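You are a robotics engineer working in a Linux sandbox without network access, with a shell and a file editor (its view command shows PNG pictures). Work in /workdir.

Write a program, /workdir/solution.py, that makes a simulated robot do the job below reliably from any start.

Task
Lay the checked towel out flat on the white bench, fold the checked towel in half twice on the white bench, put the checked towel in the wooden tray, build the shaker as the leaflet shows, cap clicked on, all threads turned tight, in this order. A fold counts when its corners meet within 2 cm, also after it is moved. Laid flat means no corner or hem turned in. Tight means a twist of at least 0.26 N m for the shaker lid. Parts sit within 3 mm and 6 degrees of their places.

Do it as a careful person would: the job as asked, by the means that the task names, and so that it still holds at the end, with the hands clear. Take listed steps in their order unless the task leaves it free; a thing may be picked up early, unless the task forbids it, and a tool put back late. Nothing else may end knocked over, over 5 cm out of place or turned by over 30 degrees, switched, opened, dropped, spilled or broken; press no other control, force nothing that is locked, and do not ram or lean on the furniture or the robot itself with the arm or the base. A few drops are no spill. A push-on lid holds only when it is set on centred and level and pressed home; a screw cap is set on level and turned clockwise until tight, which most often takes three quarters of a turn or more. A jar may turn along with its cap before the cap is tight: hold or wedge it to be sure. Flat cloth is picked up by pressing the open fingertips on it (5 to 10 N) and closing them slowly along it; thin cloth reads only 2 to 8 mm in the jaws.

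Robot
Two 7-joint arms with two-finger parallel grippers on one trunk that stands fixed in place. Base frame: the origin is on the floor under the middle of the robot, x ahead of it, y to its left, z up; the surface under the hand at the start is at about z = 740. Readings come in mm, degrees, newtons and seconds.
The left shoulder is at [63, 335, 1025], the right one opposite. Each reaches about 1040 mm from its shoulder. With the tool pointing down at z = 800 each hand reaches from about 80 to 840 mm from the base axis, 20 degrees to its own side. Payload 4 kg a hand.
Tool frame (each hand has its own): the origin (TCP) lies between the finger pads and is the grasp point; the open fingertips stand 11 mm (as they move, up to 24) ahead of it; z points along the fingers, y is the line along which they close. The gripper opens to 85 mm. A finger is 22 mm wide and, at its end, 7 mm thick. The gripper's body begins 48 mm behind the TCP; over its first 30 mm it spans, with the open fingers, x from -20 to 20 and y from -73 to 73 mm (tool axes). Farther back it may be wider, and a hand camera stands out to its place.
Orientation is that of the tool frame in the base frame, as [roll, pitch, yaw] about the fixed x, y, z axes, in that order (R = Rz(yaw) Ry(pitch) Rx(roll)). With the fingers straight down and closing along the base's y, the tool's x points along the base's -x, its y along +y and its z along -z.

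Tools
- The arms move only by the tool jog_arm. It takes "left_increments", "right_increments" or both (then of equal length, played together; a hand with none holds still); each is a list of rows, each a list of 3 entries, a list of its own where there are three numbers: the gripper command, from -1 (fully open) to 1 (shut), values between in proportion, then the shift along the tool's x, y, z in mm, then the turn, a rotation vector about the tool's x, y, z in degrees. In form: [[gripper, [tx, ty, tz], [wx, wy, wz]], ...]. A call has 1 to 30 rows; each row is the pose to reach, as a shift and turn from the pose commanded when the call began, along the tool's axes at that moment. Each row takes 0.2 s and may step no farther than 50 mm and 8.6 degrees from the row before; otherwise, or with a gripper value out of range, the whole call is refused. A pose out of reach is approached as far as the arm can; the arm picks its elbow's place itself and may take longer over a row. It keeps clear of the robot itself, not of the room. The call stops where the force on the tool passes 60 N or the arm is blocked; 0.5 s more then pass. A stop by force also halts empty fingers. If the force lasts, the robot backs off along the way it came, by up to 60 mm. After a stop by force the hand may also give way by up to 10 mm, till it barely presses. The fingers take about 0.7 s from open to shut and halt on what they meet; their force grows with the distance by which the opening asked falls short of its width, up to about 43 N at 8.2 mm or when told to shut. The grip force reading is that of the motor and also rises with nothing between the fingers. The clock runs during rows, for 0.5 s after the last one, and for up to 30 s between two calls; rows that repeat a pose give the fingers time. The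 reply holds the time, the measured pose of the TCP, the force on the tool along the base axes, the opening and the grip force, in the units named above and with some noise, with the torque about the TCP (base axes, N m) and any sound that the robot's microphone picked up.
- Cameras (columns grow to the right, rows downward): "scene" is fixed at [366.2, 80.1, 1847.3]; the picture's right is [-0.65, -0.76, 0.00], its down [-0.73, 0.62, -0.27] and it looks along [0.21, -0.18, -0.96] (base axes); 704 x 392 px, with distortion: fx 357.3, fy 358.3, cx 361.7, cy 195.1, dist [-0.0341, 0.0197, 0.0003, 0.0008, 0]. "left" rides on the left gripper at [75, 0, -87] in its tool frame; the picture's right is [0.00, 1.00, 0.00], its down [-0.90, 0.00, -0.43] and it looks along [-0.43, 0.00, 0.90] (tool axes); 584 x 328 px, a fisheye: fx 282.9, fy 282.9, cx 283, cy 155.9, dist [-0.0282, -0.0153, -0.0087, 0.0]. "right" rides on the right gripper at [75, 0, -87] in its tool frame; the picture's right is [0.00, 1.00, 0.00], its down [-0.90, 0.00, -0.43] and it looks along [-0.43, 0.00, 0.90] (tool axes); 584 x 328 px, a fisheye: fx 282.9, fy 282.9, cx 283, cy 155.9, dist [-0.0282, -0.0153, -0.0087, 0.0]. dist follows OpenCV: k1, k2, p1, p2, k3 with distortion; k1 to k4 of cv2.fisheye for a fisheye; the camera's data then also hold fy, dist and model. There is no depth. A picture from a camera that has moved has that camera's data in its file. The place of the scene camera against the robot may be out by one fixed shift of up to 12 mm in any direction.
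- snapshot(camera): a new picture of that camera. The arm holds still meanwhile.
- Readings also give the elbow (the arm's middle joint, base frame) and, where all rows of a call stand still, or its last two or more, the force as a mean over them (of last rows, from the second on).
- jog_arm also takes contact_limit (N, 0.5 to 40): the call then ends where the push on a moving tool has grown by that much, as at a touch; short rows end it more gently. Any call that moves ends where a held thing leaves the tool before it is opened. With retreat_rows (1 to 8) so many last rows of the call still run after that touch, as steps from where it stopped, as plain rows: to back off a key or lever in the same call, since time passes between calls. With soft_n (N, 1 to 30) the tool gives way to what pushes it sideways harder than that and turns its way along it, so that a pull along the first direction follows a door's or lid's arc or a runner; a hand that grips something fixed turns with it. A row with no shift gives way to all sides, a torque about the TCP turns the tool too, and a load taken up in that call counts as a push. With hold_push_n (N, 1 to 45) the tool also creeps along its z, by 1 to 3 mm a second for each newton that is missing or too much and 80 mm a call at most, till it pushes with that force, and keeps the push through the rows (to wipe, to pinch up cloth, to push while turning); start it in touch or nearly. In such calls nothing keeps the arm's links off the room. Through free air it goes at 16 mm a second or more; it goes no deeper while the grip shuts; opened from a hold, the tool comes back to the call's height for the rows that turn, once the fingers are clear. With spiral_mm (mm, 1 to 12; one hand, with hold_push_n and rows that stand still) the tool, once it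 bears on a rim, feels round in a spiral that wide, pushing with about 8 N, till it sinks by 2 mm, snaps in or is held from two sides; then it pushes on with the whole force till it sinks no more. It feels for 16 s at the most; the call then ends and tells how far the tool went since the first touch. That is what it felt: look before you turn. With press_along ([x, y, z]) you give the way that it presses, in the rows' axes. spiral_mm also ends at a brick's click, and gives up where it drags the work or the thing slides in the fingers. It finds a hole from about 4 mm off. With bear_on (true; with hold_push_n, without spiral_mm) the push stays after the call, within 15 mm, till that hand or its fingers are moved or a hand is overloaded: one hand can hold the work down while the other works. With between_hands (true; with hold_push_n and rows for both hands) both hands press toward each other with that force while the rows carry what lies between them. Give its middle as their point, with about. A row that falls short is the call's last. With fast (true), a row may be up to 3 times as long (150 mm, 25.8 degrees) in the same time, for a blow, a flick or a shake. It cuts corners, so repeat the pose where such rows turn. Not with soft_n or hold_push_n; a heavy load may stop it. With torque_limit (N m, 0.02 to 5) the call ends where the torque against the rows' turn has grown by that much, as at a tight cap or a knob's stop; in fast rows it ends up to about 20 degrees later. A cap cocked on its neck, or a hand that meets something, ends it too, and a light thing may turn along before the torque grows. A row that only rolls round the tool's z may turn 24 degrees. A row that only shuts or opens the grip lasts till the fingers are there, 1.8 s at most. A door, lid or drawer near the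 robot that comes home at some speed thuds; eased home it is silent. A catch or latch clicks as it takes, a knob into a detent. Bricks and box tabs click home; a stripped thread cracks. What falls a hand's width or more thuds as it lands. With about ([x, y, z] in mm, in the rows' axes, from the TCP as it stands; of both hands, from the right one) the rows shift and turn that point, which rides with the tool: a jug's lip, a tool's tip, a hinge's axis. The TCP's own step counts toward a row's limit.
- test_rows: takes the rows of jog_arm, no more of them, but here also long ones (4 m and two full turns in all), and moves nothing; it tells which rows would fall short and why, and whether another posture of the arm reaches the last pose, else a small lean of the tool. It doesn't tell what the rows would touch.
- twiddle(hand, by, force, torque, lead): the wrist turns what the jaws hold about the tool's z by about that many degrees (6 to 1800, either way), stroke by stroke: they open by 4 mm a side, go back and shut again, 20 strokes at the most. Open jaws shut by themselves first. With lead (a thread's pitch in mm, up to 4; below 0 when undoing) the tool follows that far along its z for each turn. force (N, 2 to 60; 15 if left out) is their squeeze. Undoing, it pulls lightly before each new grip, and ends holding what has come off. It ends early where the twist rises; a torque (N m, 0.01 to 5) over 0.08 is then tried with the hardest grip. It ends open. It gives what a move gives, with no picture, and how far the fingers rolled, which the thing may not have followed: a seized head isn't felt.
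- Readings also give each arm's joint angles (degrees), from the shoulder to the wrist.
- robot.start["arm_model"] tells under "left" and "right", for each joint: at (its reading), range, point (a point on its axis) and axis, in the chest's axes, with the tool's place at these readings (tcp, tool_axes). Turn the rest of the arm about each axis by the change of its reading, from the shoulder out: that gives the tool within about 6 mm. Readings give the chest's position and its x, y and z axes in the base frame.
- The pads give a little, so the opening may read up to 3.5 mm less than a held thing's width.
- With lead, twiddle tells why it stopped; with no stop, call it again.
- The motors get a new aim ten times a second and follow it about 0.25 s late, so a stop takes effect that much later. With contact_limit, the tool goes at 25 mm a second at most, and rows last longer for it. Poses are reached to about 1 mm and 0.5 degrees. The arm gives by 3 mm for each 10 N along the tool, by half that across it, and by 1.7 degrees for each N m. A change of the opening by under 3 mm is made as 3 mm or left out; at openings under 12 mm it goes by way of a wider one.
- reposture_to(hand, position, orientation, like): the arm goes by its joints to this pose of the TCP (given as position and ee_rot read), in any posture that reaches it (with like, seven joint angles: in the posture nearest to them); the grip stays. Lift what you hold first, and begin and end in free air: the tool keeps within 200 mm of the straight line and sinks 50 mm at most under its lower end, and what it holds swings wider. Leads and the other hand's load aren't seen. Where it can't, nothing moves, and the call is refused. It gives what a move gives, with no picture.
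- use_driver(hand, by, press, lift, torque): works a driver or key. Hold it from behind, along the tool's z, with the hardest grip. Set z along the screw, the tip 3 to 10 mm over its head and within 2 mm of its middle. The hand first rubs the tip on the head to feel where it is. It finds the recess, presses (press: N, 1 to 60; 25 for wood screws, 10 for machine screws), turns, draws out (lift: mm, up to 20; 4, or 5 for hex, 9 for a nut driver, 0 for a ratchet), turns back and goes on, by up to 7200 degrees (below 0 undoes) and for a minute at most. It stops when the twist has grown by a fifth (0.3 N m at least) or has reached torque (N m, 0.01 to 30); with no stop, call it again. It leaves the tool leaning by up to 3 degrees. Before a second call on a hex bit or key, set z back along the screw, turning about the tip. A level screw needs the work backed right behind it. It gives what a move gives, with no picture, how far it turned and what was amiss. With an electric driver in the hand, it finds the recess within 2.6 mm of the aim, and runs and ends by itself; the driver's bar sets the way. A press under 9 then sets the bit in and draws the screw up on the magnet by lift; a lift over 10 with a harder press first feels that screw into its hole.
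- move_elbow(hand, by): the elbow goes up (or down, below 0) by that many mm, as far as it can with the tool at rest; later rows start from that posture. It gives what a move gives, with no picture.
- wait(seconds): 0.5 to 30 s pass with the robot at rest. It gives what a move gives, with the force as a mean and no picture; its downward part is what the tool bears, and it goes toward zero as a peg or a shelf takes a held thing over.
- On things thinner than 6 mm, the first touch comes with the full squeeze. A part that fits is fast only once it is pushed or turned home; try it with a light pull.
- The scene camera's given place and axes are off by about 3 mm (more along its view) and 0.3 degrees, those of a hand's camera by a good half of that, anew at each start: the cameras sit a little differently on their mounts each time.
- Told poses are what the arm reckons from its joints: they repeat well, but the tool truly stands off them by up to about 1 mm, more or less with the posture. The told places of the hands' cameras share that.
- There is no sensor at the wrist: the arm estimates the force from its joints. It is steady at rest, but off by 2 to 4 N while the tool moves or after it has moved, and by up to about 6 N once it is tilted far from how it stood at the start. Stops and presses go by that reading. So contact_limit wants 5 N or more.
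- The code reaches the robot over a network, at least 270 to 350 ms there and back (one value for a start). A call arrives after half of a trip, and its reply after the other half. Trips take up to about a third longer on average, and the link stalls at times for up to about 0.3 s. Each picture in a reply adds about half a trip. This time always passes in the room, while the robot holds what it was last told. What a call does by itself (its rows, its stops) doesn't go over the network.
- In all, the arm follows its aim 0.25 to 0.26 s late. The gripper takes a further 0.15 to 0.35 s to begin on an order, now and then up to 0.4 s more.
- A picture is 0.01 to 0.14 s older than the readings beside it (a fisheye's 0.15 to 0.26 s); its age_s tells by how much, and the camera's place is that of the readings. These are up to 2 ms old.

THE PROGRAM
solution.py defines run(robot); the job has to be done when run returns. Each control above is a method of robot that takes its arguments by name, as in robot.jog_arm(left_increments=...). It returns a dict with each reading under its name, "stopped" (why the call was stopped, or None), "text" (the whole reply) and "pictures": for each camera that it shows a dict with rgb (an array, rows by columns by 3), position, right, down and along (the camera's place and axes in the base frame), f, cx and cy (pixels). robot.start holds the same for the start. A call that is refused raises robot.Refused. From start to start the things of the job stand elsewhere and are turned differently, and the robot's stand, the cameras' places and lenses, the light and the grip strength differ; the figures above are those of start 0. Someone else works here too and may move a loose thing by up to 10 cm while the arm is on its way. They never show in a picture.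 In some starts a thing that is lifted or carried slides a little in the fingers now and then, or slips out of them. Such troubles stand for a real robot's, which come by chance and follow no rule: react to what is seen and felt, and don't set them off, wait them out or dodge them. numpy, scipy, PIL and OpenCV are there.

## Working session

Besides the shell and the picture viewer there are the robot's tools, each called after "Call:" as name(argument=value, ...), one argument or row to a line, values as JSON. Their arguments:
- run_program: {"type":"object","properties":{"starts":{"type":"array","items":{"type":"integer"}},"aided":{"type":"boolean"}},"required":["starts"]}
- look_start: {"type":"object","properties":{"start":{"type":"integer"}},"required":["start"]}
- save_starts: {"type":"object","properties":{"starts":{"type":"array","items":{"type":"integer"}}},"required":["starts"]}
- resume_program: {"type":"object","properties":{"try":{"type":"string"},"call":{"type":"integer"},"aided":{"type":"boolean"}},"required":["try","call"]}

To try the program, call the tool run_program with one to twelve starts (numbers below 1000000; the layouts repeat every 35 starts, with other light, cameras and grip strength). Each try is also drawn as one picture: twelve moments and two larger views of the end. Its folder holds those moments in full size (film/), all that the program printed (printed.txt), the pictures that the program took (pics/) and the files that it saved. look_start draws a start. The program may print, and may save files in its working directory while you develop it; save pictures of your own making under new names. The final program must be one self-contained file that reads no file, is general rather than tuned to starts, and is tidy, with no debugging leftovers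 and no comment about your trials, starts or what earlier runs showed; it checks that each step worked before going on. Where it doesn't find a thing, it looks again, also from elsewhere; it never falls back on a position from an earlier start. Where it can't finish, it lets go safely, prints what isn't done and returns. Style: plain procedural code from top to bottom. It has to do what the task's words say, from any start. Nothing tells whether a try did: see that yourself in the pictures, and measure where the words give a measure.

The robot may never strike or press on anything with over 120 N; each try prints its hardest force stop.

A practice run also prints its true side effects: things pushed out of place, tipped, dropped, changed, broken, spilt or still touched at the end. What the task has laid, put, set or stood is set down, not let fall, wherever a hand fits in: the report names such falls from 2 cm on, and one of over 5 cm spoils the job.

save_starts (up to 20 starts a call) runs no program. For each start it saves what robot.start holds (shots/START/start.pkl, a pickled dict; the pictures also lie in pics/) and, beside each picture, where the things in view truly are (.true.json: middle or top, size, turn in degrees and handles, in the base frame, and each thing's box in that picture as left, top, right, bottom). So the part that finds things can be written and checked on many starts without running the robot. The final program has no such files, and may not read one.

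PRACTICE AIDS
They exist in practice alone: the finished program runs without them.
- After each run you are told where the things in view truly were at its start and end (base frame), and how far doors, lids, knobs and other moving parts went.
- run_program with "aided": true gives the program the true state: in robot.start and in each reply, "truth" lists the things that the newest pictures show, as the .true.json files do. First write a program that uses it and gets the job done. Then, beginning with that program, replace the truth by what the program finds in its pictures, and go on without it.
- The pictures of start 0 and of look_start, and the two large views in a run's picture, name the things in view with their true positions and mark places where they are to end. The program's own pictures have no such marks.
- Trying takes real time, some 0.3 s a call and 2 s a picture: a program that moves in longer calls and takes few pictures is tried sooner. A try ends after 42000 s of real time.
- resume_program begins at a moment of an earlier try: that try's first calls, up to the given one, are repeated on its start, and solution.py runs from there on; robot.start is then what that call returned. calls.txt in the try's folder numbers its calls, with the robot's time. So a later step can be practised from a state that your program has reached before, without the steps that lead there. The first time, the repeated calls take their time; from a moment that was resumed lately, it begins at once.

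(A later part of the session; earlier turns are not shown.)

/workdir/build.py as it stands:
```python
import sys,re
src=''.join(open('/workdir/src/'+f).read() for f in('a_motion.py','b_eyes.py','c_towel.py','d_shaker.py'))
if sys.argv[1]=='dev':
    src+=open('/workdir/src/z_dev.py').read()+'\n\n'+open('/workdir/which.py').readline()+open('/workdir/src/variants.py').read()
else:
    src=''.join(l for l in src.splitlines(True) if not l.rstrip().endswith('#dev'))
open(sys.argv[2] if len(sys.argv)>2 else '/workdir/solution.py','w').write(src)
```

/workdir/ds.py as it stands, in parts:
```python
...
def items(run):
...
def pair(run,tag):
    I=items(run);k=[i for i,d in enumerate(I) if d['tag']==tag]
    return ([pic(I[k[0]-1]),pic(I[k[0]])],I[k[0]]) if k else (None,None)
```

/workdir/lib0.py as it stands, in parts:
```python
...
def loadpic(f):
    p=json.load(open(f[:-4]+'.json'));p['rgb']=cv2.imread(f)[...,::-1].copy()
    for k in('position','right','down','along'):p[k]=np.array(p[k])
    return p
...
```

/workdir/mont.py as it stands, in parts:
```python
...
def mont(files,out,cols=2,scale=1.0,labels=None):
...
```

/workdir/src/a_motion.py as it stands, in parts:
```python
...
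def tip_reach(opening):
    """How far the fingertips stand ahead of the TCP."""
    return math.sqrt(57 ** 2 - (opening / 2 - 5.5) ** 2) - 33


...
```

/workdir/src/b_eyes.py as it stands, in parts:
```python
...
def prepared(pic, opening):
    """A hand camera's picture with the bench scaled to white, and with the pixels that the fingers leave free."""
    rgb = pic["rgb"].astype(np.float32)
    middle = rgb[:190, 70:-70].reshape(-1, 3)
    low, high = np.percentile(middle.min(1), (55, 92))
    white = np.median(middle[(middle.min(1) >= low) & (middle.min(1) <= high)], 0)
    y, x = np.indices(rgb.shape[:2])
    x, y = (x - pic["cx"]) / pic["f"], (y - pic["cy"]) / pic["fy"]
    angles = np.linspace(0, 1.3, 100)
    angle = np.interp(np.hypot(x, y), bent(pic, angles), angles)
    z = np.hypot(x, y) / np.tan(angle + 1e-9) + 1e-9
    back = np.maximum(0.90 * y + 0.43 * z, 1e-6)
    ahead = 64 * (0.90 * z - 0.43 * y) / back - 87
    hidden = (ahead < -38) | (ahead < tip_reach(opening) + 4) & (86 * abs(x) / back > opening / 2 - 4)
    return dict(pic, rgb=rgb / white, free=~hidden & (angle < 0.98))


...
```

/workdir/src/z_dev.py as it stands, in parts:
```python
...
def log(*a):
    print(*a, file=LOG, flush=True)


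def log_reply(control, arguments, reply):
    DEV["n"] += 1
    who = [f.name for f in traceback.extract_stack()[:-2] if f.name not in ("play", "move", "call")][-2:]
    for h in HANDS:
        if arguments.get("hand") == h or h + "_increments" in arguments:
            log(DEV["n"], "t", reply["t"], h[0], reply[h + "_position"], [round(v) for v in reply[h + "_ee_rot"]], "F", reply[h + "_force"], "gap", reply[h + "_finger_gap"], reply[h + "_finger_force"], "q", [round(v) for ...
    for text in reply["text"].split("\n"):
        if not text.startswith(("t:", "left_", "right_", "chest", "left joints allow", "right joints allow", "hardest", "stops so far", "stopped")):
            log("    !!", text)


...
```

```bash
cd /workdir && for s in 21 8; do python3 mock2.py shaker runs/027_start$s 2>&1 | tail -12 && grep ">>\|!!" /tmp/w/log.txt | cut -c1-150 | head -50; done
```

```text
  CLOSE 23 ['fit1366', 'drop_in1378', 'jaws214']
  CLOSE 11 ['set_on1383', 'seat1349', 'sink219']
  CLOSE -4 ['fit1366', 'set_on1385', 'jaws214']
  CLOSE 17 ['build_shaker1447', 'fit1368', 'rise1196']
  CLOSE 11 ['fit1366', 'screw_on1405', 'jaws214']
ok t 233
    !! 
    !! 
    !! 
    !! 
    >> seen strainer [ 492. -386.] 1.9
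    >> seen ball [ 455. -478.] 2.9
    >> seen ring [ 382. -487.] 2.7
    >> seen lid [ 591. -461.] 2.0
    >> seen cap [ 519. -521.] 1.6
    >> seen bottle (array([ 698.51056417, -446.99789415,  817.        ]), 0, 0)
    !! 
    >> close bottle (array([ 699.22409811, -446.83485554,  817.        ]), 0, 0)
    !! 
    !! 
    !! 
    !! 
    !! 
    !! 
    !! 
    !! 
    >> close bottle (array([ 580.        , -174.43796248,  815.        ]), 0, 0)
    !! 
    !! 
    !! 
    !! 
    !! 
    !! 
    >> close ball [ 455.  -475.8] 3.1
    !! 
    !! 
    >> touch ball 0 True 743.0
    !! 
    !! 
    >> got ball 39
    !! 
    !! 
    !! 
    !! 
    !! 
    !! 
    >> close strainer [ 491.5 -385.7] 1.9
    !! 
    !! 
    >> touch strainer 0 True 743.0
    !! 
    !! 
    >> got strainer 9.3
    !! 
    !! 
    >> seat strainer 869.0 [0. 0.]
  reach? right [ 783. -422.  911.] 731 ['raise_bottle1263', 'swing206', 'reposture_to56']
  CLOSE 23 ['fit1366', 'drop_in1378', 'jaws214']
  CLOSE 11 ['set_on1383', 'seat1349', 'sink219']
  CLOSE -4 ['fit1366', 'set_on1385', 'jaws214']
  CLOSE 17 ['build_shaker1447', 'fit1368', 'rise1196']
  CLOSE 11 ['fit1366', 'screw_on1405', 'jaws214']
ok t 287
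    !! 
    !! 
    !! 
    !! 
    >> seen strainer [ 770. -338.] 1.9
    >> seen ball [ 501. -332.] 2.1
    >> seen ring [ 547. -401.] 2.6
    >> seen lid [ 424. -443.] 1.9
    >> seen cap [ 639. -384.] 2.0
    >> seen bottle (array([ 774.97979597, -423.3913962 ,  771.        ]), 90, np.float64(10.680142104160126))
    !! 
    >> close bottle (array([ 775.50821126, -423.05449491,  771.        ]), 90, np.float64(10.623339181243978))
    !! 
    !! 
    !! 
    !! 
    >> raise 94 -4 10.623339181243978 60
    !! 
    !! 
    !! 
    !! 
    !! 
    !! 
    !! 
    !! 
    >> close bottle (array([ 511.40873546, -116.19717699,  771.        ]), 90, np.float64(0.3469305790500812))
    !! 
    !! 
    !! 
    !! 
    >> raise 58 32 0.3469305790500812 60
    !! 
    !! 
    !! 
    !! 
    !! 
    !! 
    !! 
    !! 
    !! 
    >> close bottle (array([ 646.21374514, -110.42348807,  817.        ]), 0, 0)
    !! 
    !! 
    !! 
    !! 
    !! 
    !! 
    !! 
    !! 
    >> close bottle (array([ 580., -110.,  815.]), 0, 0)
```

```bash
cd /workdir && sed -i 's/        if not text.startswith(("t:"/        if text and not text.startswith(("t:"/' src/z_dev.py && python3 build.py dev && cat > ld.py <<'EOF'
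import sys,os,importlib.util,glob,re,json,warnings,numpy as np,cv2
sys.path.insert(0,'/workdir');warnings.simplefilter('ignore')
from lib0 import loadpic,truth
from mont import mont
m=type(sys)('m')
exec(''.join(open('/workdir/src/'+f).read() for f in('a_motion.py','b_eyes.py','c_towel.py','d_shaker.py')),m.__dict__)
m.log=lambda *a:None;m.mark=lambda t:None
def shots(run):
    fs=sorted(glob.glob(run+'/pics/*.png'))[3:];out=[]
    for l in open(run+'/log.txt'):
        k=re.match(r'(\d+) snap (\w+) (\S+) (.*)',l)
        if k:
            if len(out)>=len(fs): break
            out.append(dict(f=fs[len(out)],n=int(k[1]),cam=k[2],gap=float(k[3]),tag=k[4].strip(),at={},run=run))
        k=re.match(r'\s+TW .* (\[\[.*\]\]) (\S+) (\S+)',l)
        if k: out[-1].update(T=np.array(json.loads(k[1])),open=float(k[2]),top=float(k[3]))
        k=re.match(r'\s+AT (\w+) (\[.*?\]) (\S+) (\S+) (\[.*?\])',l)
        if k: out[-1]['at'][k[1]]=(np.array(json.loads(k[2])),float(k[3]),float(k[4]),json.loads(k[5]))
        k=re.match(r'\s+TR (\[.*?\]) (\S+)',l)
        if k: out[-1]['tray']=(np.array(json.loads(k[1])),float(k[2]))
    return out
def pic(d): return m.prepared(loadpic(d['f']),d['gap'])
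def tagged(run,tag): return [d for d in shots(run) if d['tag']==tag]
EOF
python3 - <<'EOF'
from ld import *
import ds
ims=[]
for run in('runs/029_start20','runs/029_start12'):
  ps,d=ds.pair(run,'flat')
  for p in ps:
    q=m.prepared(p,85);im=p['rgb'][...,::-1].copy()
    c=cv2.findContours(np.uint8(q['free']),cv2.RETR_LIST,cv2.CHAIN_APPROX_NONE)[0];cv2.drawContours(im,c,-1,(0,0,255),1);ims.append(im)
mont(ims,'/tmp/v.png',2,1.3)
EOF
```

```text
(no output)
```

View /tmp/v.png

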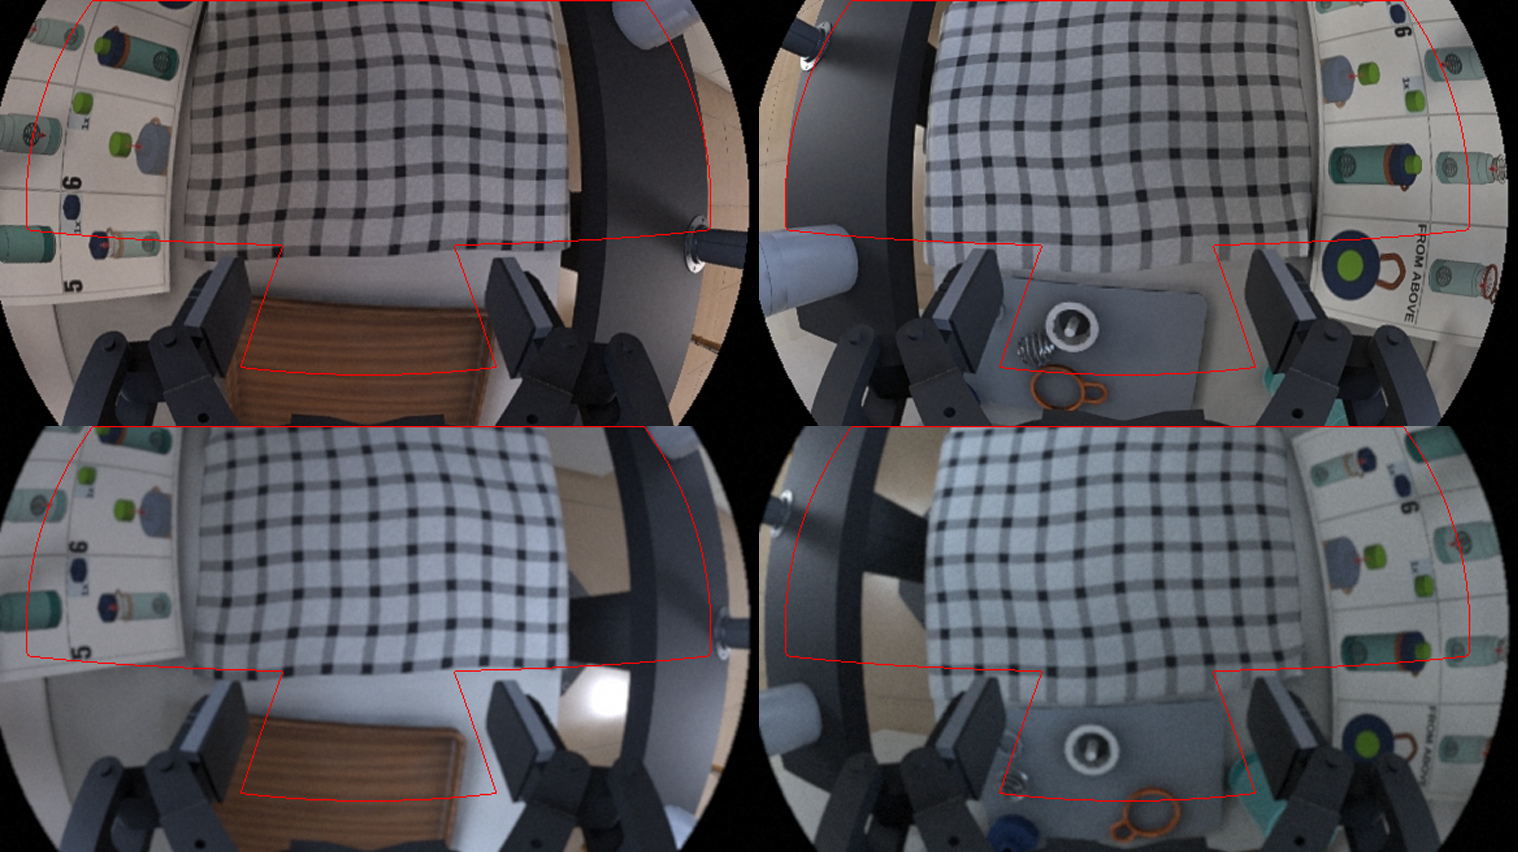

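```bash
cd /workdir && python3 - <<'EOF'
s=open('src/b_eyes.py').read()
a='''    hidden = (ahead < -38) | (ahead < tip_reach(opening) + 4) & (86 * abs(x) / back > opening / 2 - 4)
'''
b='''    aside = abs(x) / back
    finger = (86 * aside > opening / 2 - 4) & ((64 * aside < opening / 2 + 14) | (ahead < -14))
    hidden = (ahead < -38) | (ahead < tip_reach(opening) + 3) & finger
'''
assert a in s
open('src/b_eyes.py','w').write(s.replace(a,b))
EOF
python3 build.py dev; python3 - <<'EOF'
from ld import *
import ds
ims=[]
ps,d=ds.pair('runs/029_start20','flat')
I=ds.items('runs/029_start20')
L=[(ps[0],85)]+[(ds.pic(d),d['gap']) for d in I if d['tag'] in('f2 top','f2 laid')]+[(ds.pic(d),d['gap']) for d in ds.items('runs/027_start21') if d['name']=='spout cap'][:1]
for p,g in L:
    q=m.prepared(p,g);im=p['rgb'][...,::-1].copy()
    c=cv2.findContours(np.uint8(q['free']),cv2.RETR_LIST,cv2.CHAIN_APPROX_NONE)[0];cv2.drawContours(im,c,-1,(0,0,255),1);ims.append(im)
mont(ims,'/tmp/v.png',2,1.0)
EOF
python3 mock2.py towel runs/029_start20 && grep ">>\|!!" /tmp/w/log.txt | cut -c1-200
```

```text
TROUBLE the towel would not lie flat
ok t 223
    >> variant 20 {}
    >> STEP laying the towel flat 0.0
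    >> scene [ 447. -157.] 230.3 [647, 664] (array([469.25594069, 151.21126232]), np.float64(-3.0))
    >> seen strainer [ 395. -372.] 2.2
    >> seen ball [ 356. -401.] 2.3
    >> seen ring [ 409. -414.] 0.4
    >> seen lid [ 657. -313.] 0.1
    >> seen cap [ 619. -201.] 0.0
    >> seen bottle None
    >> rows [8 8 8 8 5 3 0 0 0 0] [32 34 34 34 34 36  8 12]
    >> rows [7 7 7 8 8 8 8 7 7 8] [14 32 34 34 34  8 32  8]
    >> rows [7 7 7 8 8 8 8 7 7 8] [14 32 34 34 34  8 32  8]
    >> rows [7 7 7 8 8 8 8 7 7 8] [14 32 34 34 34  8 32  8]
    >> rows [7 7 7 8 8 8 8 7 7 8] [14 32 34 34 34  8 32  8]
    >> rows [7 7 7 8 8 8 8 7 7 8] [14 32 34 34 34  8 32  8]
    !! TROUBLE the towel would not lie flat ['dev_run', 'spread_towel', 'lay_flat']
    >> STEP end 222.83948298362955
```

View /tmp/v.png

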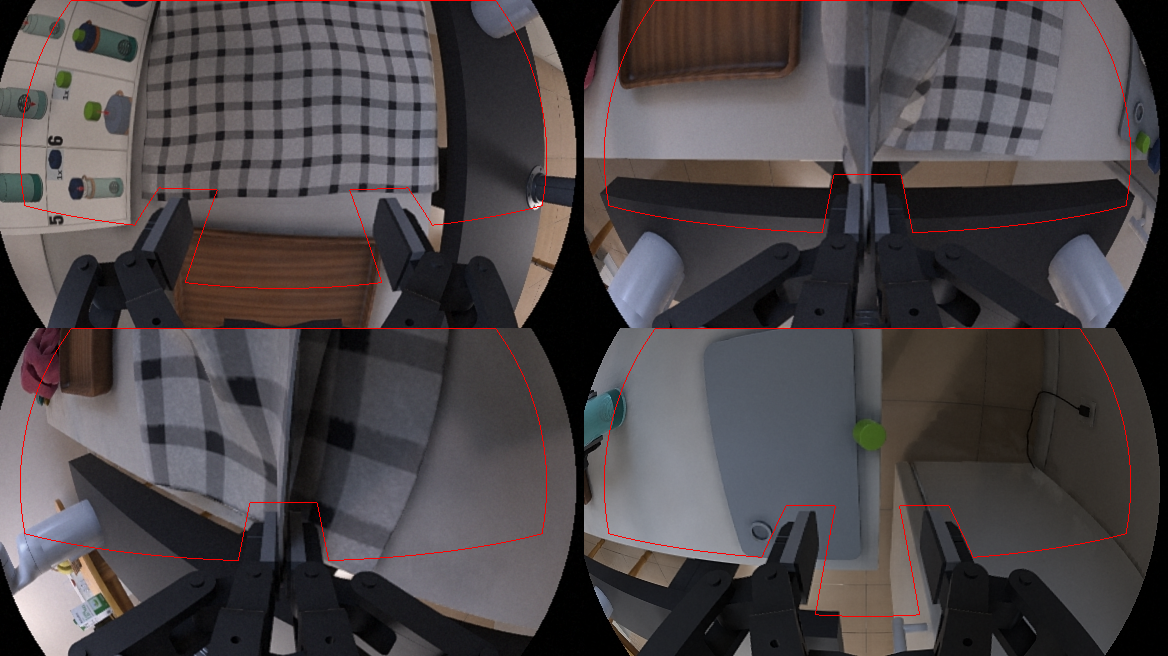

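```bash
cd /workdir && wc -l src/*.py && cat src/a_motion.py
```

```text
  229 src/a_motion.py
  349 src/b_eyes.py
  456 src/c_towel.py
  459 src/d_shaker.py
    4 src/variants.py
   96 src/z_dev.py
 1593 total
"""Lays the towel flat, folds it twice, puts it in the tray and builds the shaker. Units: mm, degrees, newtons."""
import math
import re

import cv2
import numpy as np
from scipy.optimize import least_squares, minimize
from scipy.spatial.transform import Rotation

TOP = 740.0
UP = np.array([0.0, 0.0, 1.0])
HANDS = ("left", "right")
SHOULDER = {"left": np.array([63.0, 335.0, 1025.0]), "right": np.array([63.0, -335.0, 1025.0])}
UPRIGHT = (0, 0, 0)

now = {}    # the robot, its last reply, what it has heard, and the opening last asked of each hand
aim = {}    # the yaw and tilt with which each hand carries the cloth
scene = {}  # what the cameras have found


class Trouble(Exception):
    """A step has not worked."""


# ---------------------------------------------------------------- geometry

def unit(v):
    return np.array(v, float) / np.linalg.norm(v)


def heading(angle):
    return np.array([math.cos(math.radians(angle)), math.sin(math.radians(angle)), 0.0])


def bearing(v):
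    return math.degrees(math.atan2(v[1], v[0]))


def left_of(v):
    return np.array([-v[1], v[0]])


def turn(vector):
    return Rotation.from_rotvec(np.asarray(vector, float), degrees=True).as_matrix()


def turn_vector(r):
    return Rotation.from_matrix(r).as_rotvec(degrees=True)


def down(yaw):
    """Fingers straight down, with the hand's camera on the side that yaw points to."""
    return turn(UP * yaw) @ np.diag([1.0, -1.0, -1.0])


def yaw_across(direction, near):
    """The yaw nearest to near at which the fingers close along this direction."""
    return (bearing(direction) - near) % 180 - 90 + near


def tip_reach(opening):
    """How far the fingertips stand ahead of the TCP."""
    return math.sqrt(57 ** 2 - (opening / 2 - 5.5) ** 2) - 33


def wrist_span(hand, p, r):
    return np.linalg.norm(p - 309.5 * r[:, 2] - SHOULDER[hand])


def lean(hand, p, yaw, tilt=UPRIGHT):
    """Fingers down and tilted as asked, leant further where the wrist would be too far from the shoulder or too near."""
    axis, r, angle = heading(bearing(p - SHOULDER[hand]) - 90), turn(tilt) @ down(yaw), 0.0
    while wrist_span(hand, p, turn(axis * angle) @ r) > 720 and angle < 75:
        angle += 0.5
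    while wrist_span(hand, p, turn(axis * angle) @ r) < 310 and angle > -45:
        angle -= 0.5
    return turn(axis * angle) @ r


def by_tips(hand, tips, yaw, tilt=UPRIGHT, opening=0):
    """The pose that has the point between the fingertips at tips."""
    r = lean(hand, tips + 24 * UP, yaw, tilt)
    return tips - tip_reach(opening) * r[:, 2], r, opening


def by_finger(point, r, opening, side):
    """The pose that has the tip of one finger at this point; the other lies to this side along the tool's y."""
    return point - r[:, 2] * tip_reach(opening) + side * r[:, 1] * opening / 2, r, opening


def rolled(hand, tips, roll):
    """Fingers closing sideways and pointing to the left by roll."""
    for pitch in np.arange(0, 30.5, 0.5):
        tilt = turn([roll, 0, 0]) @ turn([0, pitch, 0])
        r = tilt @ down(0)
        if wrist_span(hand, tips - 24 * r[:, 2], r) >= 312:
            break
    return lean(hand, tips + 24 * UP, 0, turn_vector(tilt))


def line(p0, r0, p, r, opening, step=45, count=1):
    """The poses along a straight way, in at least count rows."""
    w = turn_vector(r @ r0.T)
    count = max(count, math.ceil(np.linalg.norm(p - p0) / step), math.ceil(np.linalg.norm(w) / 7.5))
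    return [(p0 + (p - p0) * k / count, turn(w * k / count) @ r0, opening) for k in range(1, count + 1)]


def tool_pose(hand, angles):
    model = now["robot"].start["arm_model"][hand]
    r, p = np.eye(3), np.array(now["robot"].start["chest position"], float)
    for axis, point, at, angle in zip(model["axis"], model["point"], model["at"], angles):
        step = turn(unit(axis) * (angle - at))
        p, r = p + r @ (point - step @ point), r @ step
    return r @ model["tcp"] + p, r @ np.array(model["tool_axes"]).T


def upright_posture(hand, p, r):
    """Joint angles for this pose with the elbow up."""
    model = now["robot"].start["arm_model"][hand]
    limits = np.array(model["range"])

    def miss(angles):
        position, orientation = tool_pose(hand, angles)
        return np.r_[position - p, 5 * turn_vector(orientation @ r.T), 0.05 * angles[2]]
    best = None
    for roll in (0, 110, -110):
        first = [bearing(p - SHOULDER[hand]) * model["axis"][0][2], 25, 0, 85, 0, 70, roll]
        fit = least_squares(miss, first, bounds=(limits[:, 0] + 3, limits[:, 1] - 3), max_nfev=40)
        if best is None or fit.cost < best.cost - 0.1:
            best = fit
        if best.cost < 0.05:
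            break
    return best.x


# ---------------------------------------------------------------- readings and motion

def pos(hand):
    return np.array(now["reply"][hand + "_position"], float)


def rot(hand):
    return Rotation.from_euler("xyz", now["reply"][hand + "_ee_rot"], degrees=True).as_matrix()


def tip(hand, opening=0):
    return pos(hand) + tip_reach(opening) * rot(hand)[:, 2]


def gap(hand):
    return now["reply"][hand + "_finger_gap"]


def here(hand, opening, shift=(0, 0, 0)):
    return pos(hand) + shift, rot(hand), opening


def call(control, **arguments):
    """Runs one of the robot's controls, and gives the reason why it stopped, or an empty text."""
    now["reply"] = reply = getattr(now["robot"], control)(**arguments)
    log_reply(control, arguments, reply)  #dev
    now["heard"] += "".join(re.findall(r"heard:.*", reply["text"]))
    stopped = reply["stopped"] or ""
    if "blocked" in stopped or "passed its limit" in stopped:
        raise Trouble("an arm met something on its way")
    return stopped


def rows_to(hand, path):
    p0, r0 = pos(hand), rot(hand)
    return [[float(np.clip(1 - opening / 42.5, -1, 1)), (r0.T @ (p - p0)).tolist(), turn_vector(r0.T @ r).tolist()]
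            for p, r, opening in path]


def play(paths, **options):
    """Takes one hand or both through lists of (position, orientation, opening). Gives the reason for a stop."""
    fine = {hand: [here(hand, 0)] for hand in paths}
    for poses in zip(*paths.values()):
        count = max(len(line(*fine[hand][-1][:2], *pose, 48)) for hand, pose in zip(paths, poses))
        for hand, pose in zip(paths, poses):
            fine[hand] += line(*fine[hand][-1][:2], *pose, 48, count)
    stopped = call("jog_arm", **{hand + "_increments": rows_to(hand, path[1:31]) for hand, path in fine.items()}, **options)
    now.update({hand: path[:31][-1][2] for hand, path in fine.items()})
    done = int(re.search(r"row (\d+)|$", stopped)[1] or 30)
    still_held = "left the tool" in stopped and all(gap(hand) > 0.4 for hand in paths)
    rest = {hand: path[done + 1:] for hand, path in fine.items() if path[done + 1:]}
    if stopped and not still_held:
        return stopped
    return play(rest, **options) if rest else ""


def move(hand, p, r=None, opening=None, step=45, **options):
    r, opening = rot(hand) if r is None else r, now[hand] if opening is None else opening
    return play({hand: line(pos(hand), rot(hand), np.array(p, float), r, opening, step)}, **options)


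def glide(goals):
    """Straight ways for one hand or both, ending together."""
    play({hand: [goal] for hand, goal in goals.items()})


def swing(hand, p, r):
    """Goes to a pose by the joints, and ends with the elbow up."""
    p = np.array(p, float)
    try:
        call("reposture_to", hand=hand, position=p.tolist(), like=upright_posture(hand, p, r).tolist(),
             orientation=Rotation.from_matrix(r).as_euler("xyz", degrees=True).tolist())
    except now["robot"].Refused:
        log("    >> REFUSED swing", hand, p.round())  #dev
        move(hand, p, r)


def jaws(hand, opening):
    play({hand: [here(hand, opening)]})


def sink(hand, z, limit=6):
    """Goes gently down to this height. Tells whether it touched something on the way."""
    return "changed by" in move(hand, np.r_[pos(hand)[:2], z], step=2.5, contact_limit=limit)


def bear(paths, newtons, **options):
    """Presses with this force over and above what the hands read in free air."""
    idle = np.mean([now["reply"][hand + "_force"][2] for hand in paths])
    return play(paths, hold_push_n=float(np.clip(newtons + idle, max(4, newtons - 3), min(45, newtons + 8))), **options)


def downward(hand):
    return (-rot(hand)[2]).tolist()
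```

```bash
cd /workdir && cat src/b_eyes.py
```

```text
# ---------------------------------------------------------------- pictures

PITCH = 39.0  # of the towel's checks


def bent(pic, angle):
    """Distance from the picture's centre, in focal lengths, of a ray at this angle to the camera's axis."""
    k = pic["dist"]
    return angle * (1 + k[0] * angle ** 2 + k[1] * angle ** 4 + k[2] * angle ** 6 + k[3] * angle ** 8)


def project(pic, points):
    d = np.asarray(points, float) - pic["position"]
    x, y, z = d @ np.array(pic["right"]), d @ np.array(pic["down"]), d @ np.array(pic["along"])
    r = np.hypot(x, y) + 1e-9
    scale = bent(pic, np.minimum(np.arctan2(r, z), 1.3)) / r
    return np.stack([pic["cx"] + pic["f"] * scale * x, pic["cy"] + pic["fy"] * scale * y], -1)


def prepared(pic, opening):
    """A hand camera's picture with the bench scaled to white, and with the pixels that the fingers leave free."""
    rgb = pic["rgb"].astype(np.float32)
    middle = rgb[:190, 70:-70].reshape(-1, 3)
    low, high = np.percentile(middle.min(1), (55, 92))
    white = np.median(middle[(middle.min(1) >= low) & (middle.min(1) <= high)], 0)
    y, x = np.indices(rgb.shape[:2])
    x, y = (x - pic["cx"]) / pic["f"], (y - pic["cy"]) / pic["fy"]
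    angles = np.linspace(0, 1.3, 100)
    angle = np.interp(np.hypot(x, y), bent(pic, angles), angles)
    z = np.hypot(x, y) / np.tan(angle + 1e-9) + 1e-9
    back = np.maximum(0.90 * y + 0.43 * z, 1e-6)
    ahead = 64 * (0.90 * z - 0.43 * y) / back - 87
    aside = abs(x) / back
    finger = (86 * aside > opening / 2 - 4) & ((64 * aside < opening / 2 + 14) | (ahead < -14))
    hidden = (ahead < -38) | (ahead < tip_reach(opening) + 3) & finger
    return dict(pic, rgb=rgb / white, free=~hidden & (angle < 0.98))


def snap(hand):
    reply = now["robot"].snapshot(camera=hand)
    log_snap(hand, reply)  #dev
    return prepared(reply["pictures"][hand], gap(hand))


def sample(pic, points, image=None):
    """The picture's values at a grid of points; nan where it does not show them."""
    uv = project(pic, points).astype(np.float32)
    image = (pic["rgb"] if image is None else image).astype(np.float32)
    image[~pic["free"]] = math.nan
    return cv2.remap(image, uv[..., 0], uv[..., 1], cv2.INTER_LINEAR, borderValue=(math.nan,) * 3)


def grid(centre, half, z, step):
    a = np.arange(-half, half + step / 2, step)
    x, y = np.meshgrid(centre[0] + a, centre[1] + a, indexing="ij")
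    return np.stack([x, y, np.full_like(x, z)], -1)


def disc(mm, step=2.0):
    n = int(mm / step) | 1
    return cv2.getStructuringElement(cv2.MORPH_ELLIPSE, (n, n))


def ramp(v, low, high):
    return np.clip((v - low) / (high - low), 0, 1).astype(np.float32)


def hue(pic, name):
    """How much each pixel has the colour of a thing, from 0 to 1."""
    rgb = cv2.GaussianBlur(pic["rgb"], (0, 0), 0.7)
    r, g, b = np.moveaxis(rgb / (rgb.sum(-1, keepdims=True) + 0.15), -1, 0)
    if name == "cap":
        return ramp(g - b, 0.06, 0.2) * ramp(g - r, 0.0, 0.04)
    if name == "ring":
        return cv2.morphologyEx(ramp(r - b, 0.08, 0.3) * ramp(r - g, 0.04, 0.14), cv2.MORPH_TOPHAT, disc(44))
    if name == "lid":
        return ramp(b - r, 0.08, 0.2) * ramp(b - g, 0.04, 0.1)
    if name == "bottle":
        return ramp(np.minimum(g, b) - r, 0.02, 0.06) * ramp(g - b, -0.07, -0.04)
    if name == "tray":
        return ramp(r - b, 0.08, 0.16) * ramp(g - b, 0.0, 0.03)
    plain = 1 - ramp(np.ptp(rgb, axis=-1) / (rgb.mean(-1) + 0.1), 0.25, 0.45)
    if name == "strainer":
        return np.log(rgb.mean(-1) + 0.1) * plain
    grey = np.log(rgb.mean(-1) + 0.1)
    return np.minimum(abs(grey - cv2.medianBlur(grey, 5)) + abs(grey - cv2.GaussianBlur(grey, (0, 0), 2)) / 2, 0.15) * cv2.erode(plain, disc(14)) / 0.15


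def band(inner, outer, step, reach):
    r = np.linalg.norm(grid((0, 0), reach, 0, step), axis=-1)
    k = ramp(r, inner - step / 2, inner + step / 2) ** (inner > 0) * (1 - ramp(r, outer - step / 2, outer + step / 2))
    return k / k.sum()


LOOKS = {"ball": (19, (9, 18), (23, 28), 0.2), "strainer": (22, (20, 25), (8, 17), 0.45), "ring": (6, (26, 30), (14, 23), 0.3),
         "lid": (14, (0, 29), (33, 39), 0.5), "cap": (10, (0, 13), (16, 21), 0.5)}


def spot(pic, name, centre, half, foot=TOP + 4, allowed=None):
    """The best match of a small part in a picture: its place and how clear it is (1 is the least that counts)."""
    height, inside, outside, least = LOOKS[name]
    points = grid(centre, half + 42, foot + height, 1.5)
    like = sample(pic, points, hue(pic, name))
    seen = np.isfinite(like).astype(np.float32)
    plus, minus = band(*inside, 1.5, 42), band(*outside, 1.5, 42)
    mean = lambda image, kernel: cv2.filter2D(image, -1, kernel, borderType=cv2.BORDER_CONSTANT)
    like = np.nan_to_num(like)
    score = mean(like, plus) / (mean(seen, plus) + 1e-6) - mean(like, minus) / (mean(seen, minus) + 1e-6)
    good = (mean(seen, plus) > 0.9) & (mean(seen, minus) > 0.7) & (np.linalg.norm(points[..., :2] - centre[:2], axis=-1) < half)
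    if allowed:
        good &= allowed(points)
    score = np.where(good, score, 0)
    i, j = np.unravel_index(score.argmax(), score.shape)
    near = np.linalg.norm(points - points[i, j], axis=-1) < 7
    weight = np.maximum(score[near] - 0.85 * score[i, j], 0) + 1e-9
    return weight @ points[near][:, :2] / weight.sum(), score[i, j] / least


def loop_heading(pic, centre, z):
    """The direction in which the ring's loop stands out."""
    turns = np.arange(0, 360, 5)
    like = sample(pic, np.array([[np.r_[centre, z] + r * heading(a) for r in range(36, 56, 2)] for a in turns]), hue(pic, "ring"))
    return bearing(np.nansum(like, 1) @ np.array([heading(a) for a in turns]))


def bottle_axis(tilt, az):
    return heading(az) * math.sin(math.radians(tilt)) + UP * math.cos(math.radians(tilt))


def bottle_middle(x, y, tilt):
    return np.array([x, y, TOP + 2 + 75 * math.cos(math.radians(tilt)) + 29 * math.sin(math.radians(tilt))])


def bottle_misfit(views, x, y, tilt, az):
    """How badly the outline of a bottle in this pose matches the teal in the pictures: -1 is a perfect match."""
    axis, side = bottle_axis(tilt, az), heading(az + 90)
    angles = np.linspace(0, 2 * math.pi, 24, endpoint=False)[:, None]
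    circle = np.cos(angles) * side + np.sin(angles) * np.cross(axis, side)
    shell = bottle_middle(x, y, tilt) + np.vstack([r * circle + along * axis for along, r in ((-75, 29), (50, 29), (75, 26.5))])
    gain = total = 0
    for pic, like in views:
        outline = np.zeros(like.shape, np.uint8)
        cv2.fillConvexPoly(outline, cv2.convexHull(np.int32(project(pic, shell) * 16)), 255, cv2.LINE_AA, 4)
        outline = outline * pic["free"] / np.float32(255)
        gain += np.sum(outline * (2 * like - 1))
        total += like.sum()
    return -gain / max(total, 1)


def bottle_pose(pics, centre, half, allowed):
    """Fits a cylinder to the teal: its middle, its tilt and the heading of its mouth."""
    points = grid(centre, half, TOP + 30, 3.0)
    views, blobs = [], []
    for pic in pics:
        like = hue(pic, "bottle") * pic["free"]
        blob = cv2.morphologyEx(np.uint8(like > 0.5), cv2.MORPH_CLOSE, disc(30))
        count, labels = cv2.connectedComponents(cv2.morphologyEx(blob, cv2.MORPH_OPEN, disc(30)))
        found = [(sample(pic, points, labels == k) > 0.5) & allowed(points) for k in range(1, count)]
        if found and max(map(np.sum, found)) > 150:
            k = np.argmax(list(map(np.sum, found)))
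            contours = cv2.findContours(np.uint8(labels == k + 1), cv2.RETR_EXTERNAL, cv2.CHAIN_APPROX_SIMPLE)[0]
            body = cv2.drawContours(np.zeros_like(blob), contours, -1, 1, -1)
            views.append((pic, np.maximum(like * cv2.dilate(body, disc(14)), cv2.erode(body, disc(10)))))
            blobs.append((pic["position"][:2], points[found[k]][:, :2]))
    if not views:
        return None
    eye, blob = max(blobs, key=lambda b: len(b[1]))
    c = blob.mean(0)
    az = bearing(np.linalg.svd(blob - c, full_matrices=False)[2][0])

    def fit(pose, start, steps):
        f = minimize(lambda v: bottle_misfit(views, *pose(v)), start, method="Nelder-Mead",
                     options=dict(initial_simplex=np.vstack([start, start + np.diag(steps)]), xatol=0.3, fatol=1e-3, maxfev=170))
        return f.fun, pose(f.x)
    fits = [fit(lambda v: (*v, 0, 0), c + (eye - c) * 0.2, (12, 12))]
    if fits[0][0] > -0.88:
        fits += [fit(lambda v: (*v[:2], np.clip(v[2], 50, 90), v[3]), np.r_[c, 80, a], (15, 15, -20, 12)) for a in (az, az + 180)]
    misfit, (x, y, tilt, az) = min(fits)
    middle = bottle_middle(x, y, tilt)
    if tilt > 78:
        ends = np.array([[middle + 20 * UP + heading(az) * way * k for k in range(52, 66)] for way in (1, -1)])
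        shade = np.nanmean([np.nanmean(sample(pic, ends), (1, 2)) for pic, _ in views], 0)
        tilt, az = 90, az + 180 * (shade[0] < shade[1])
    return (middle, tilt, (az + 180) % 360 - 180) if misfit < -0.5 else None




def dark_checks(pic, z):
    """Where the dark squares of the towel's pattern lie."""
    points = grid(np.array(pic["position"]) + 60 * np.array(pic["along"]), 330, z, 2.0)
    grey = sample(pic, points).mean(-1)
    seen = np.isfinite(grey)
    grey = cv2.GaussianBlur(np.where(seen, grey, 0.9), (0, 0), 1.3)
    lows = (grey <= cv2.erode(grey, np.ones((9, 9)))) & (cv2.erode(np.uint8(seen), np.ones((7, 7))) > 0)
    lows[:12] = lows[-12:] = lows[:, :12] = lows[:, -12:] = False
    angles = np.arange(24) * math.pi / 12
    found = []
    for i, j in np.argwhere(lows):
        ring = grey[np.round(i + 8 * np.cos(angles)).astype(int), np.round(j + 8 * np.sin(angles)).astype(int)]
        if grey[i, j] < 0.52 * np.median(ring) and np.percentile(ring, 20) > 1.45 * grey[i, j]:
            weight = np.maximum(0.6 * grey[i, j] + 0.4 * np.percentile(ring, 20) - grey[i - 4:i + 5, j - 4:j + 5], 0)
            found.append(np.tensordot(weight, points[i - 4:i + 5, j - 4:j + 5, :2]) / weight.sum())
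    return found


def lattice(pics, z):
    """The largest patch of dark squares in rows and columns: {(row, column): place}, rows counted from the far one, columns from the right."""
    dots = []
    for pic in pics:
        for p in dark_checks(pic, z):
            twin = [k for k, q in enumerate(dots) if np.linalg.norm(p - q) < 14]
            if twin:
                dots[twin[0]] = (dots[twin[0]] + p) / 2
            else:
                dots.append(p)
    dots = np.array(dots).reshape(-1, 2)
    best, tried = {}, set()
    for seed in range(len(dots)):
        d = dots - dots[seed]
        d = d[abs(np.linalg.norm(d, axis=1) - PITCH) < 5]
        if seed in tried or len(d) != 4:
            continue
        axes = np.array([d[d[:, 0].argmax()], d[d[:, 1].argmax()]])
        if abs(np.linalg.det(axes)) < 0.85 * PITCH ** 2 or axes[0, 0] < 0.85 * PITCH:
            continue
        cells, used, todo = {(0, 0): dots[seed]}, {seed}, [(0, 0)]
        for i, j in todo:
            for step in ((1, 0), (-1, 0), (0, 1), (0, -1)):
                cell = (i + step[0], j + step[1])
                miss = np.linalg.norm(dots - cells[i, j] - step @ axes, axis=1)
                k = miss.argmin()
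                if cell not in cells and k not in used and miss[k] < 11:
                    cells[cell] = dots[k]
                    used.add(k)
                    todo.append(cell)
        tried |= used
        best = max(best, cells, key=len)
    if len(best) < 12:
        return {}
    index = np.array(list(best))
    right = max(range(index[:, 1].min(), index[:, 1].max()), key=lambda j: ((index[:, 1] >= j) & (index[:, 1] < j + 8)).sum() + 2 * (index[:, 1] == j).sum())
    far = max((i for i in index[:, 0] if (index[:, 0] == i).sum() >= 5), default=index[:, 0].max())
    return {(far - i, j - right): p for (i, j), p in best.items() if i <= far and 0 <= j - right < 8}


def check_at(cells, row, column):
    """The place of a square, reckoned from the nearest ones seen, and the towel's two directions there."""
    index, places = np.array(list(cells), float), np.array(list(cells.values()))
    away = abs(index - [row, column]) @ [1, 1.5]
    weight = 1 / (1 + away[:, None] ** 2 / 9)
    axes = np.linalg.lstsq(np.c_[index, np.ones(len(index))] * weight, places * weight, rcond=None)[0][:2]
    k = away.argmin()
    return places[k] + ([row, column] - index[k]) @ axes, -unit(axes[0]), unit(axes[1])


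def towel_outline(pics, centre, half):
    """Points of the bench that the towel covers."""
    points = grid(centre, half, TOP + 3, 2.0)
    dots = np.array([p for pic in pics for p in dark_checks(pic, TOP + 3)]).reshape(-1, 2)
    apart = np.linalg.norm(dots[:, None] - dots, axis=-1)
    dots = dots[(abs(apart - PITCH) < 6).sum(1) >= 2]
    cover = np.zeros(points.shape[:2], np.uint8)
    for i, j in np.int32((dots - points[0, 0, :2]) / 2):
        cv2.circle(cover, (j, i), 15, 1, -1)
    count, labels, stats, _ = cv2.connectedComponentsWithStats(cover)
    if count < 2 or stats[1:, 4].max() < 5000:
        return None
    return points[labels == 1 + stats[1:, 4].argmax()][:, :2]


def line_strength(pics, origin, angle, xs, ys):
    """For lines across the bench at these distances from origin: the share of each that shows an edge."""
    x, y = np.meshgrid(xs, ys, indexing="ij")
    points = np.r_[origin, TOP] + x[..., None] * heading(angle) + y[..., None] * heading(angle + 90)
    shares = []
    for pic in pics:
        shade = cv2.GaussianBlur(np.log(sample(pic, points) + 0.1), (3, 5), 0)
        step = abs(np.gradient(shade, axis=0)).max(-1) / (xs[1] - xs[0])
        seen = np.isfinite(step)
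        shares.append((np.where(seen, np.tanh(step / 0.03), 0).sum(1), seen.sum(1)))
    return sum(s[0] for s in shares) / np.maximum(sum(s[1] for s in shares), len(ys) / 2)


def front_edge(pics, y, near, far):
    """The x of the bench's front edge, between near and far: the last clear edge that runs right across."""
    found = []
    for pic in pics:
        xs = np.arange(near, far, 1.0)
        share = line_strength([pic], (0, y), 0, xs, np.arange(-130, 131, 3.0))
        if share.max() > 0.6:
            k = np.flatnonzero(share > 0.85 * share.max())[-1]
            weight = np.maximum(share - 0.7 * share.max(), 0) * (abs(xs - xs[k]) < 9)
            found.append(weight @ xs / weight.sum())
    return np.mean(found) if found and np.ptp(found) < 12 else None


def leaflet_foot(pics, y, near, far):
    """The first long edge behind the work: a function that gives its x at any y."""
    xs = np.arange(near, far, 2.0)
    turns = np.arange(-24, 25, 1.5)
    share = np.array([line_strength(pics, (0, y) + heading(0)[:2] * near, a, xs - near, np.arange(-150, 151, 5.0)) for a in turns])
    if share.max() < 0.55:
        return lambda at: far + 0 * at
    best = share.max(1).argmax()
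    x = xs[np.flatnonzero(share[best] > 0.5 * share.max())[0]]
    a = math.radians(turns[best])
    return lambda at: near + (x - near) / math.cos(a) - math.tan(a) * (at - y)


def tray_pose(pics, centre, edge):
    """The middle of the tray and the heading of its long side."""
    points = grid(centre, 360, TOP + 20, 4.0)
    likes = np.array([sample(pic, points, hue(pic, "tray")) for pic in pics])
    seen = np.isfinite(likes) & (points[..., 0] > edge + 15)
    like = np.where(seen, 2 * likes - 1, 0).sum(0) / np.maximum(seen.sum(0), 1)
    plate = grid((0, 0), 200, 0, 4.0)
    best = (0,)
    for angle in np.arange(-45, 45, 1.5):
        out = np.maximum(abs(plate @ heading(angle)) - 145, abs(plate @ heading(angle + 90)) - 110)
        kernel = np.clip(-out / 2, -1, 1) * (out < 16) * np.where(out < -16, 0.3, 1)
        score = cv2.filter2D(np.float32(like), -1, np.float32(kernel / abs(kernel).sum()), borderType=cv2.BORDER_CONSTANT)
        i, j = np.unravel_index(score.argmax(), score.shape)
        best = max(best, (score[i, j], angle, i, j))
    return (points[best[2:]][:2], best[1]) if best[0] > 0.3 else None


def hem_reach(pics, cells, row, way):
    """How far the stripes run on beyond the outer row of squares, column by column."""
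    reach = []
    for column in range(8):
        p, u, w = check_at(cells, row, column)
        points = np.array([[np.r_[p + way * u * k + w * s, TOP + 3] for s in range(-16, 17, 2)] for k in range(10, 46, 2)])
        pic = max(pics, key=lambda q: (np.isfinite(sample(q, points)).sum(), -np.linalg.norm(q["position"][:2] - p)))
        grey = sample(pic, points).mean(-1)
        sides = grey[:, -3:].mean(1) if column < 7 else grey[:, :3].mean(1)
        stripe = grey[:, 5:12].min(1) < 0.8 * np.minimum(sides, grey[:, :3].mean(1))
        reach.append(8 + 2 * np.argmin(np.r_[stripe, False]))
    return np.array(reach)


def end_check(pic, guess, along, across):
    """The square near guess that lies farthest along and across."""
    dots = [p for p in dark_checks(pic, TOP + 4) if np.linalg.norm(p - guess) < 125]
    paired = [p for p in dots if np.linalg.norm(p - guess) < 75
              and any(abs(np.linalg.norm(p - q) - PITCH) < 6 and (p - q) @ along > 30 for q in dots)]
    return max(paired, key=lambda p: p @ (along + across), default=None)
```

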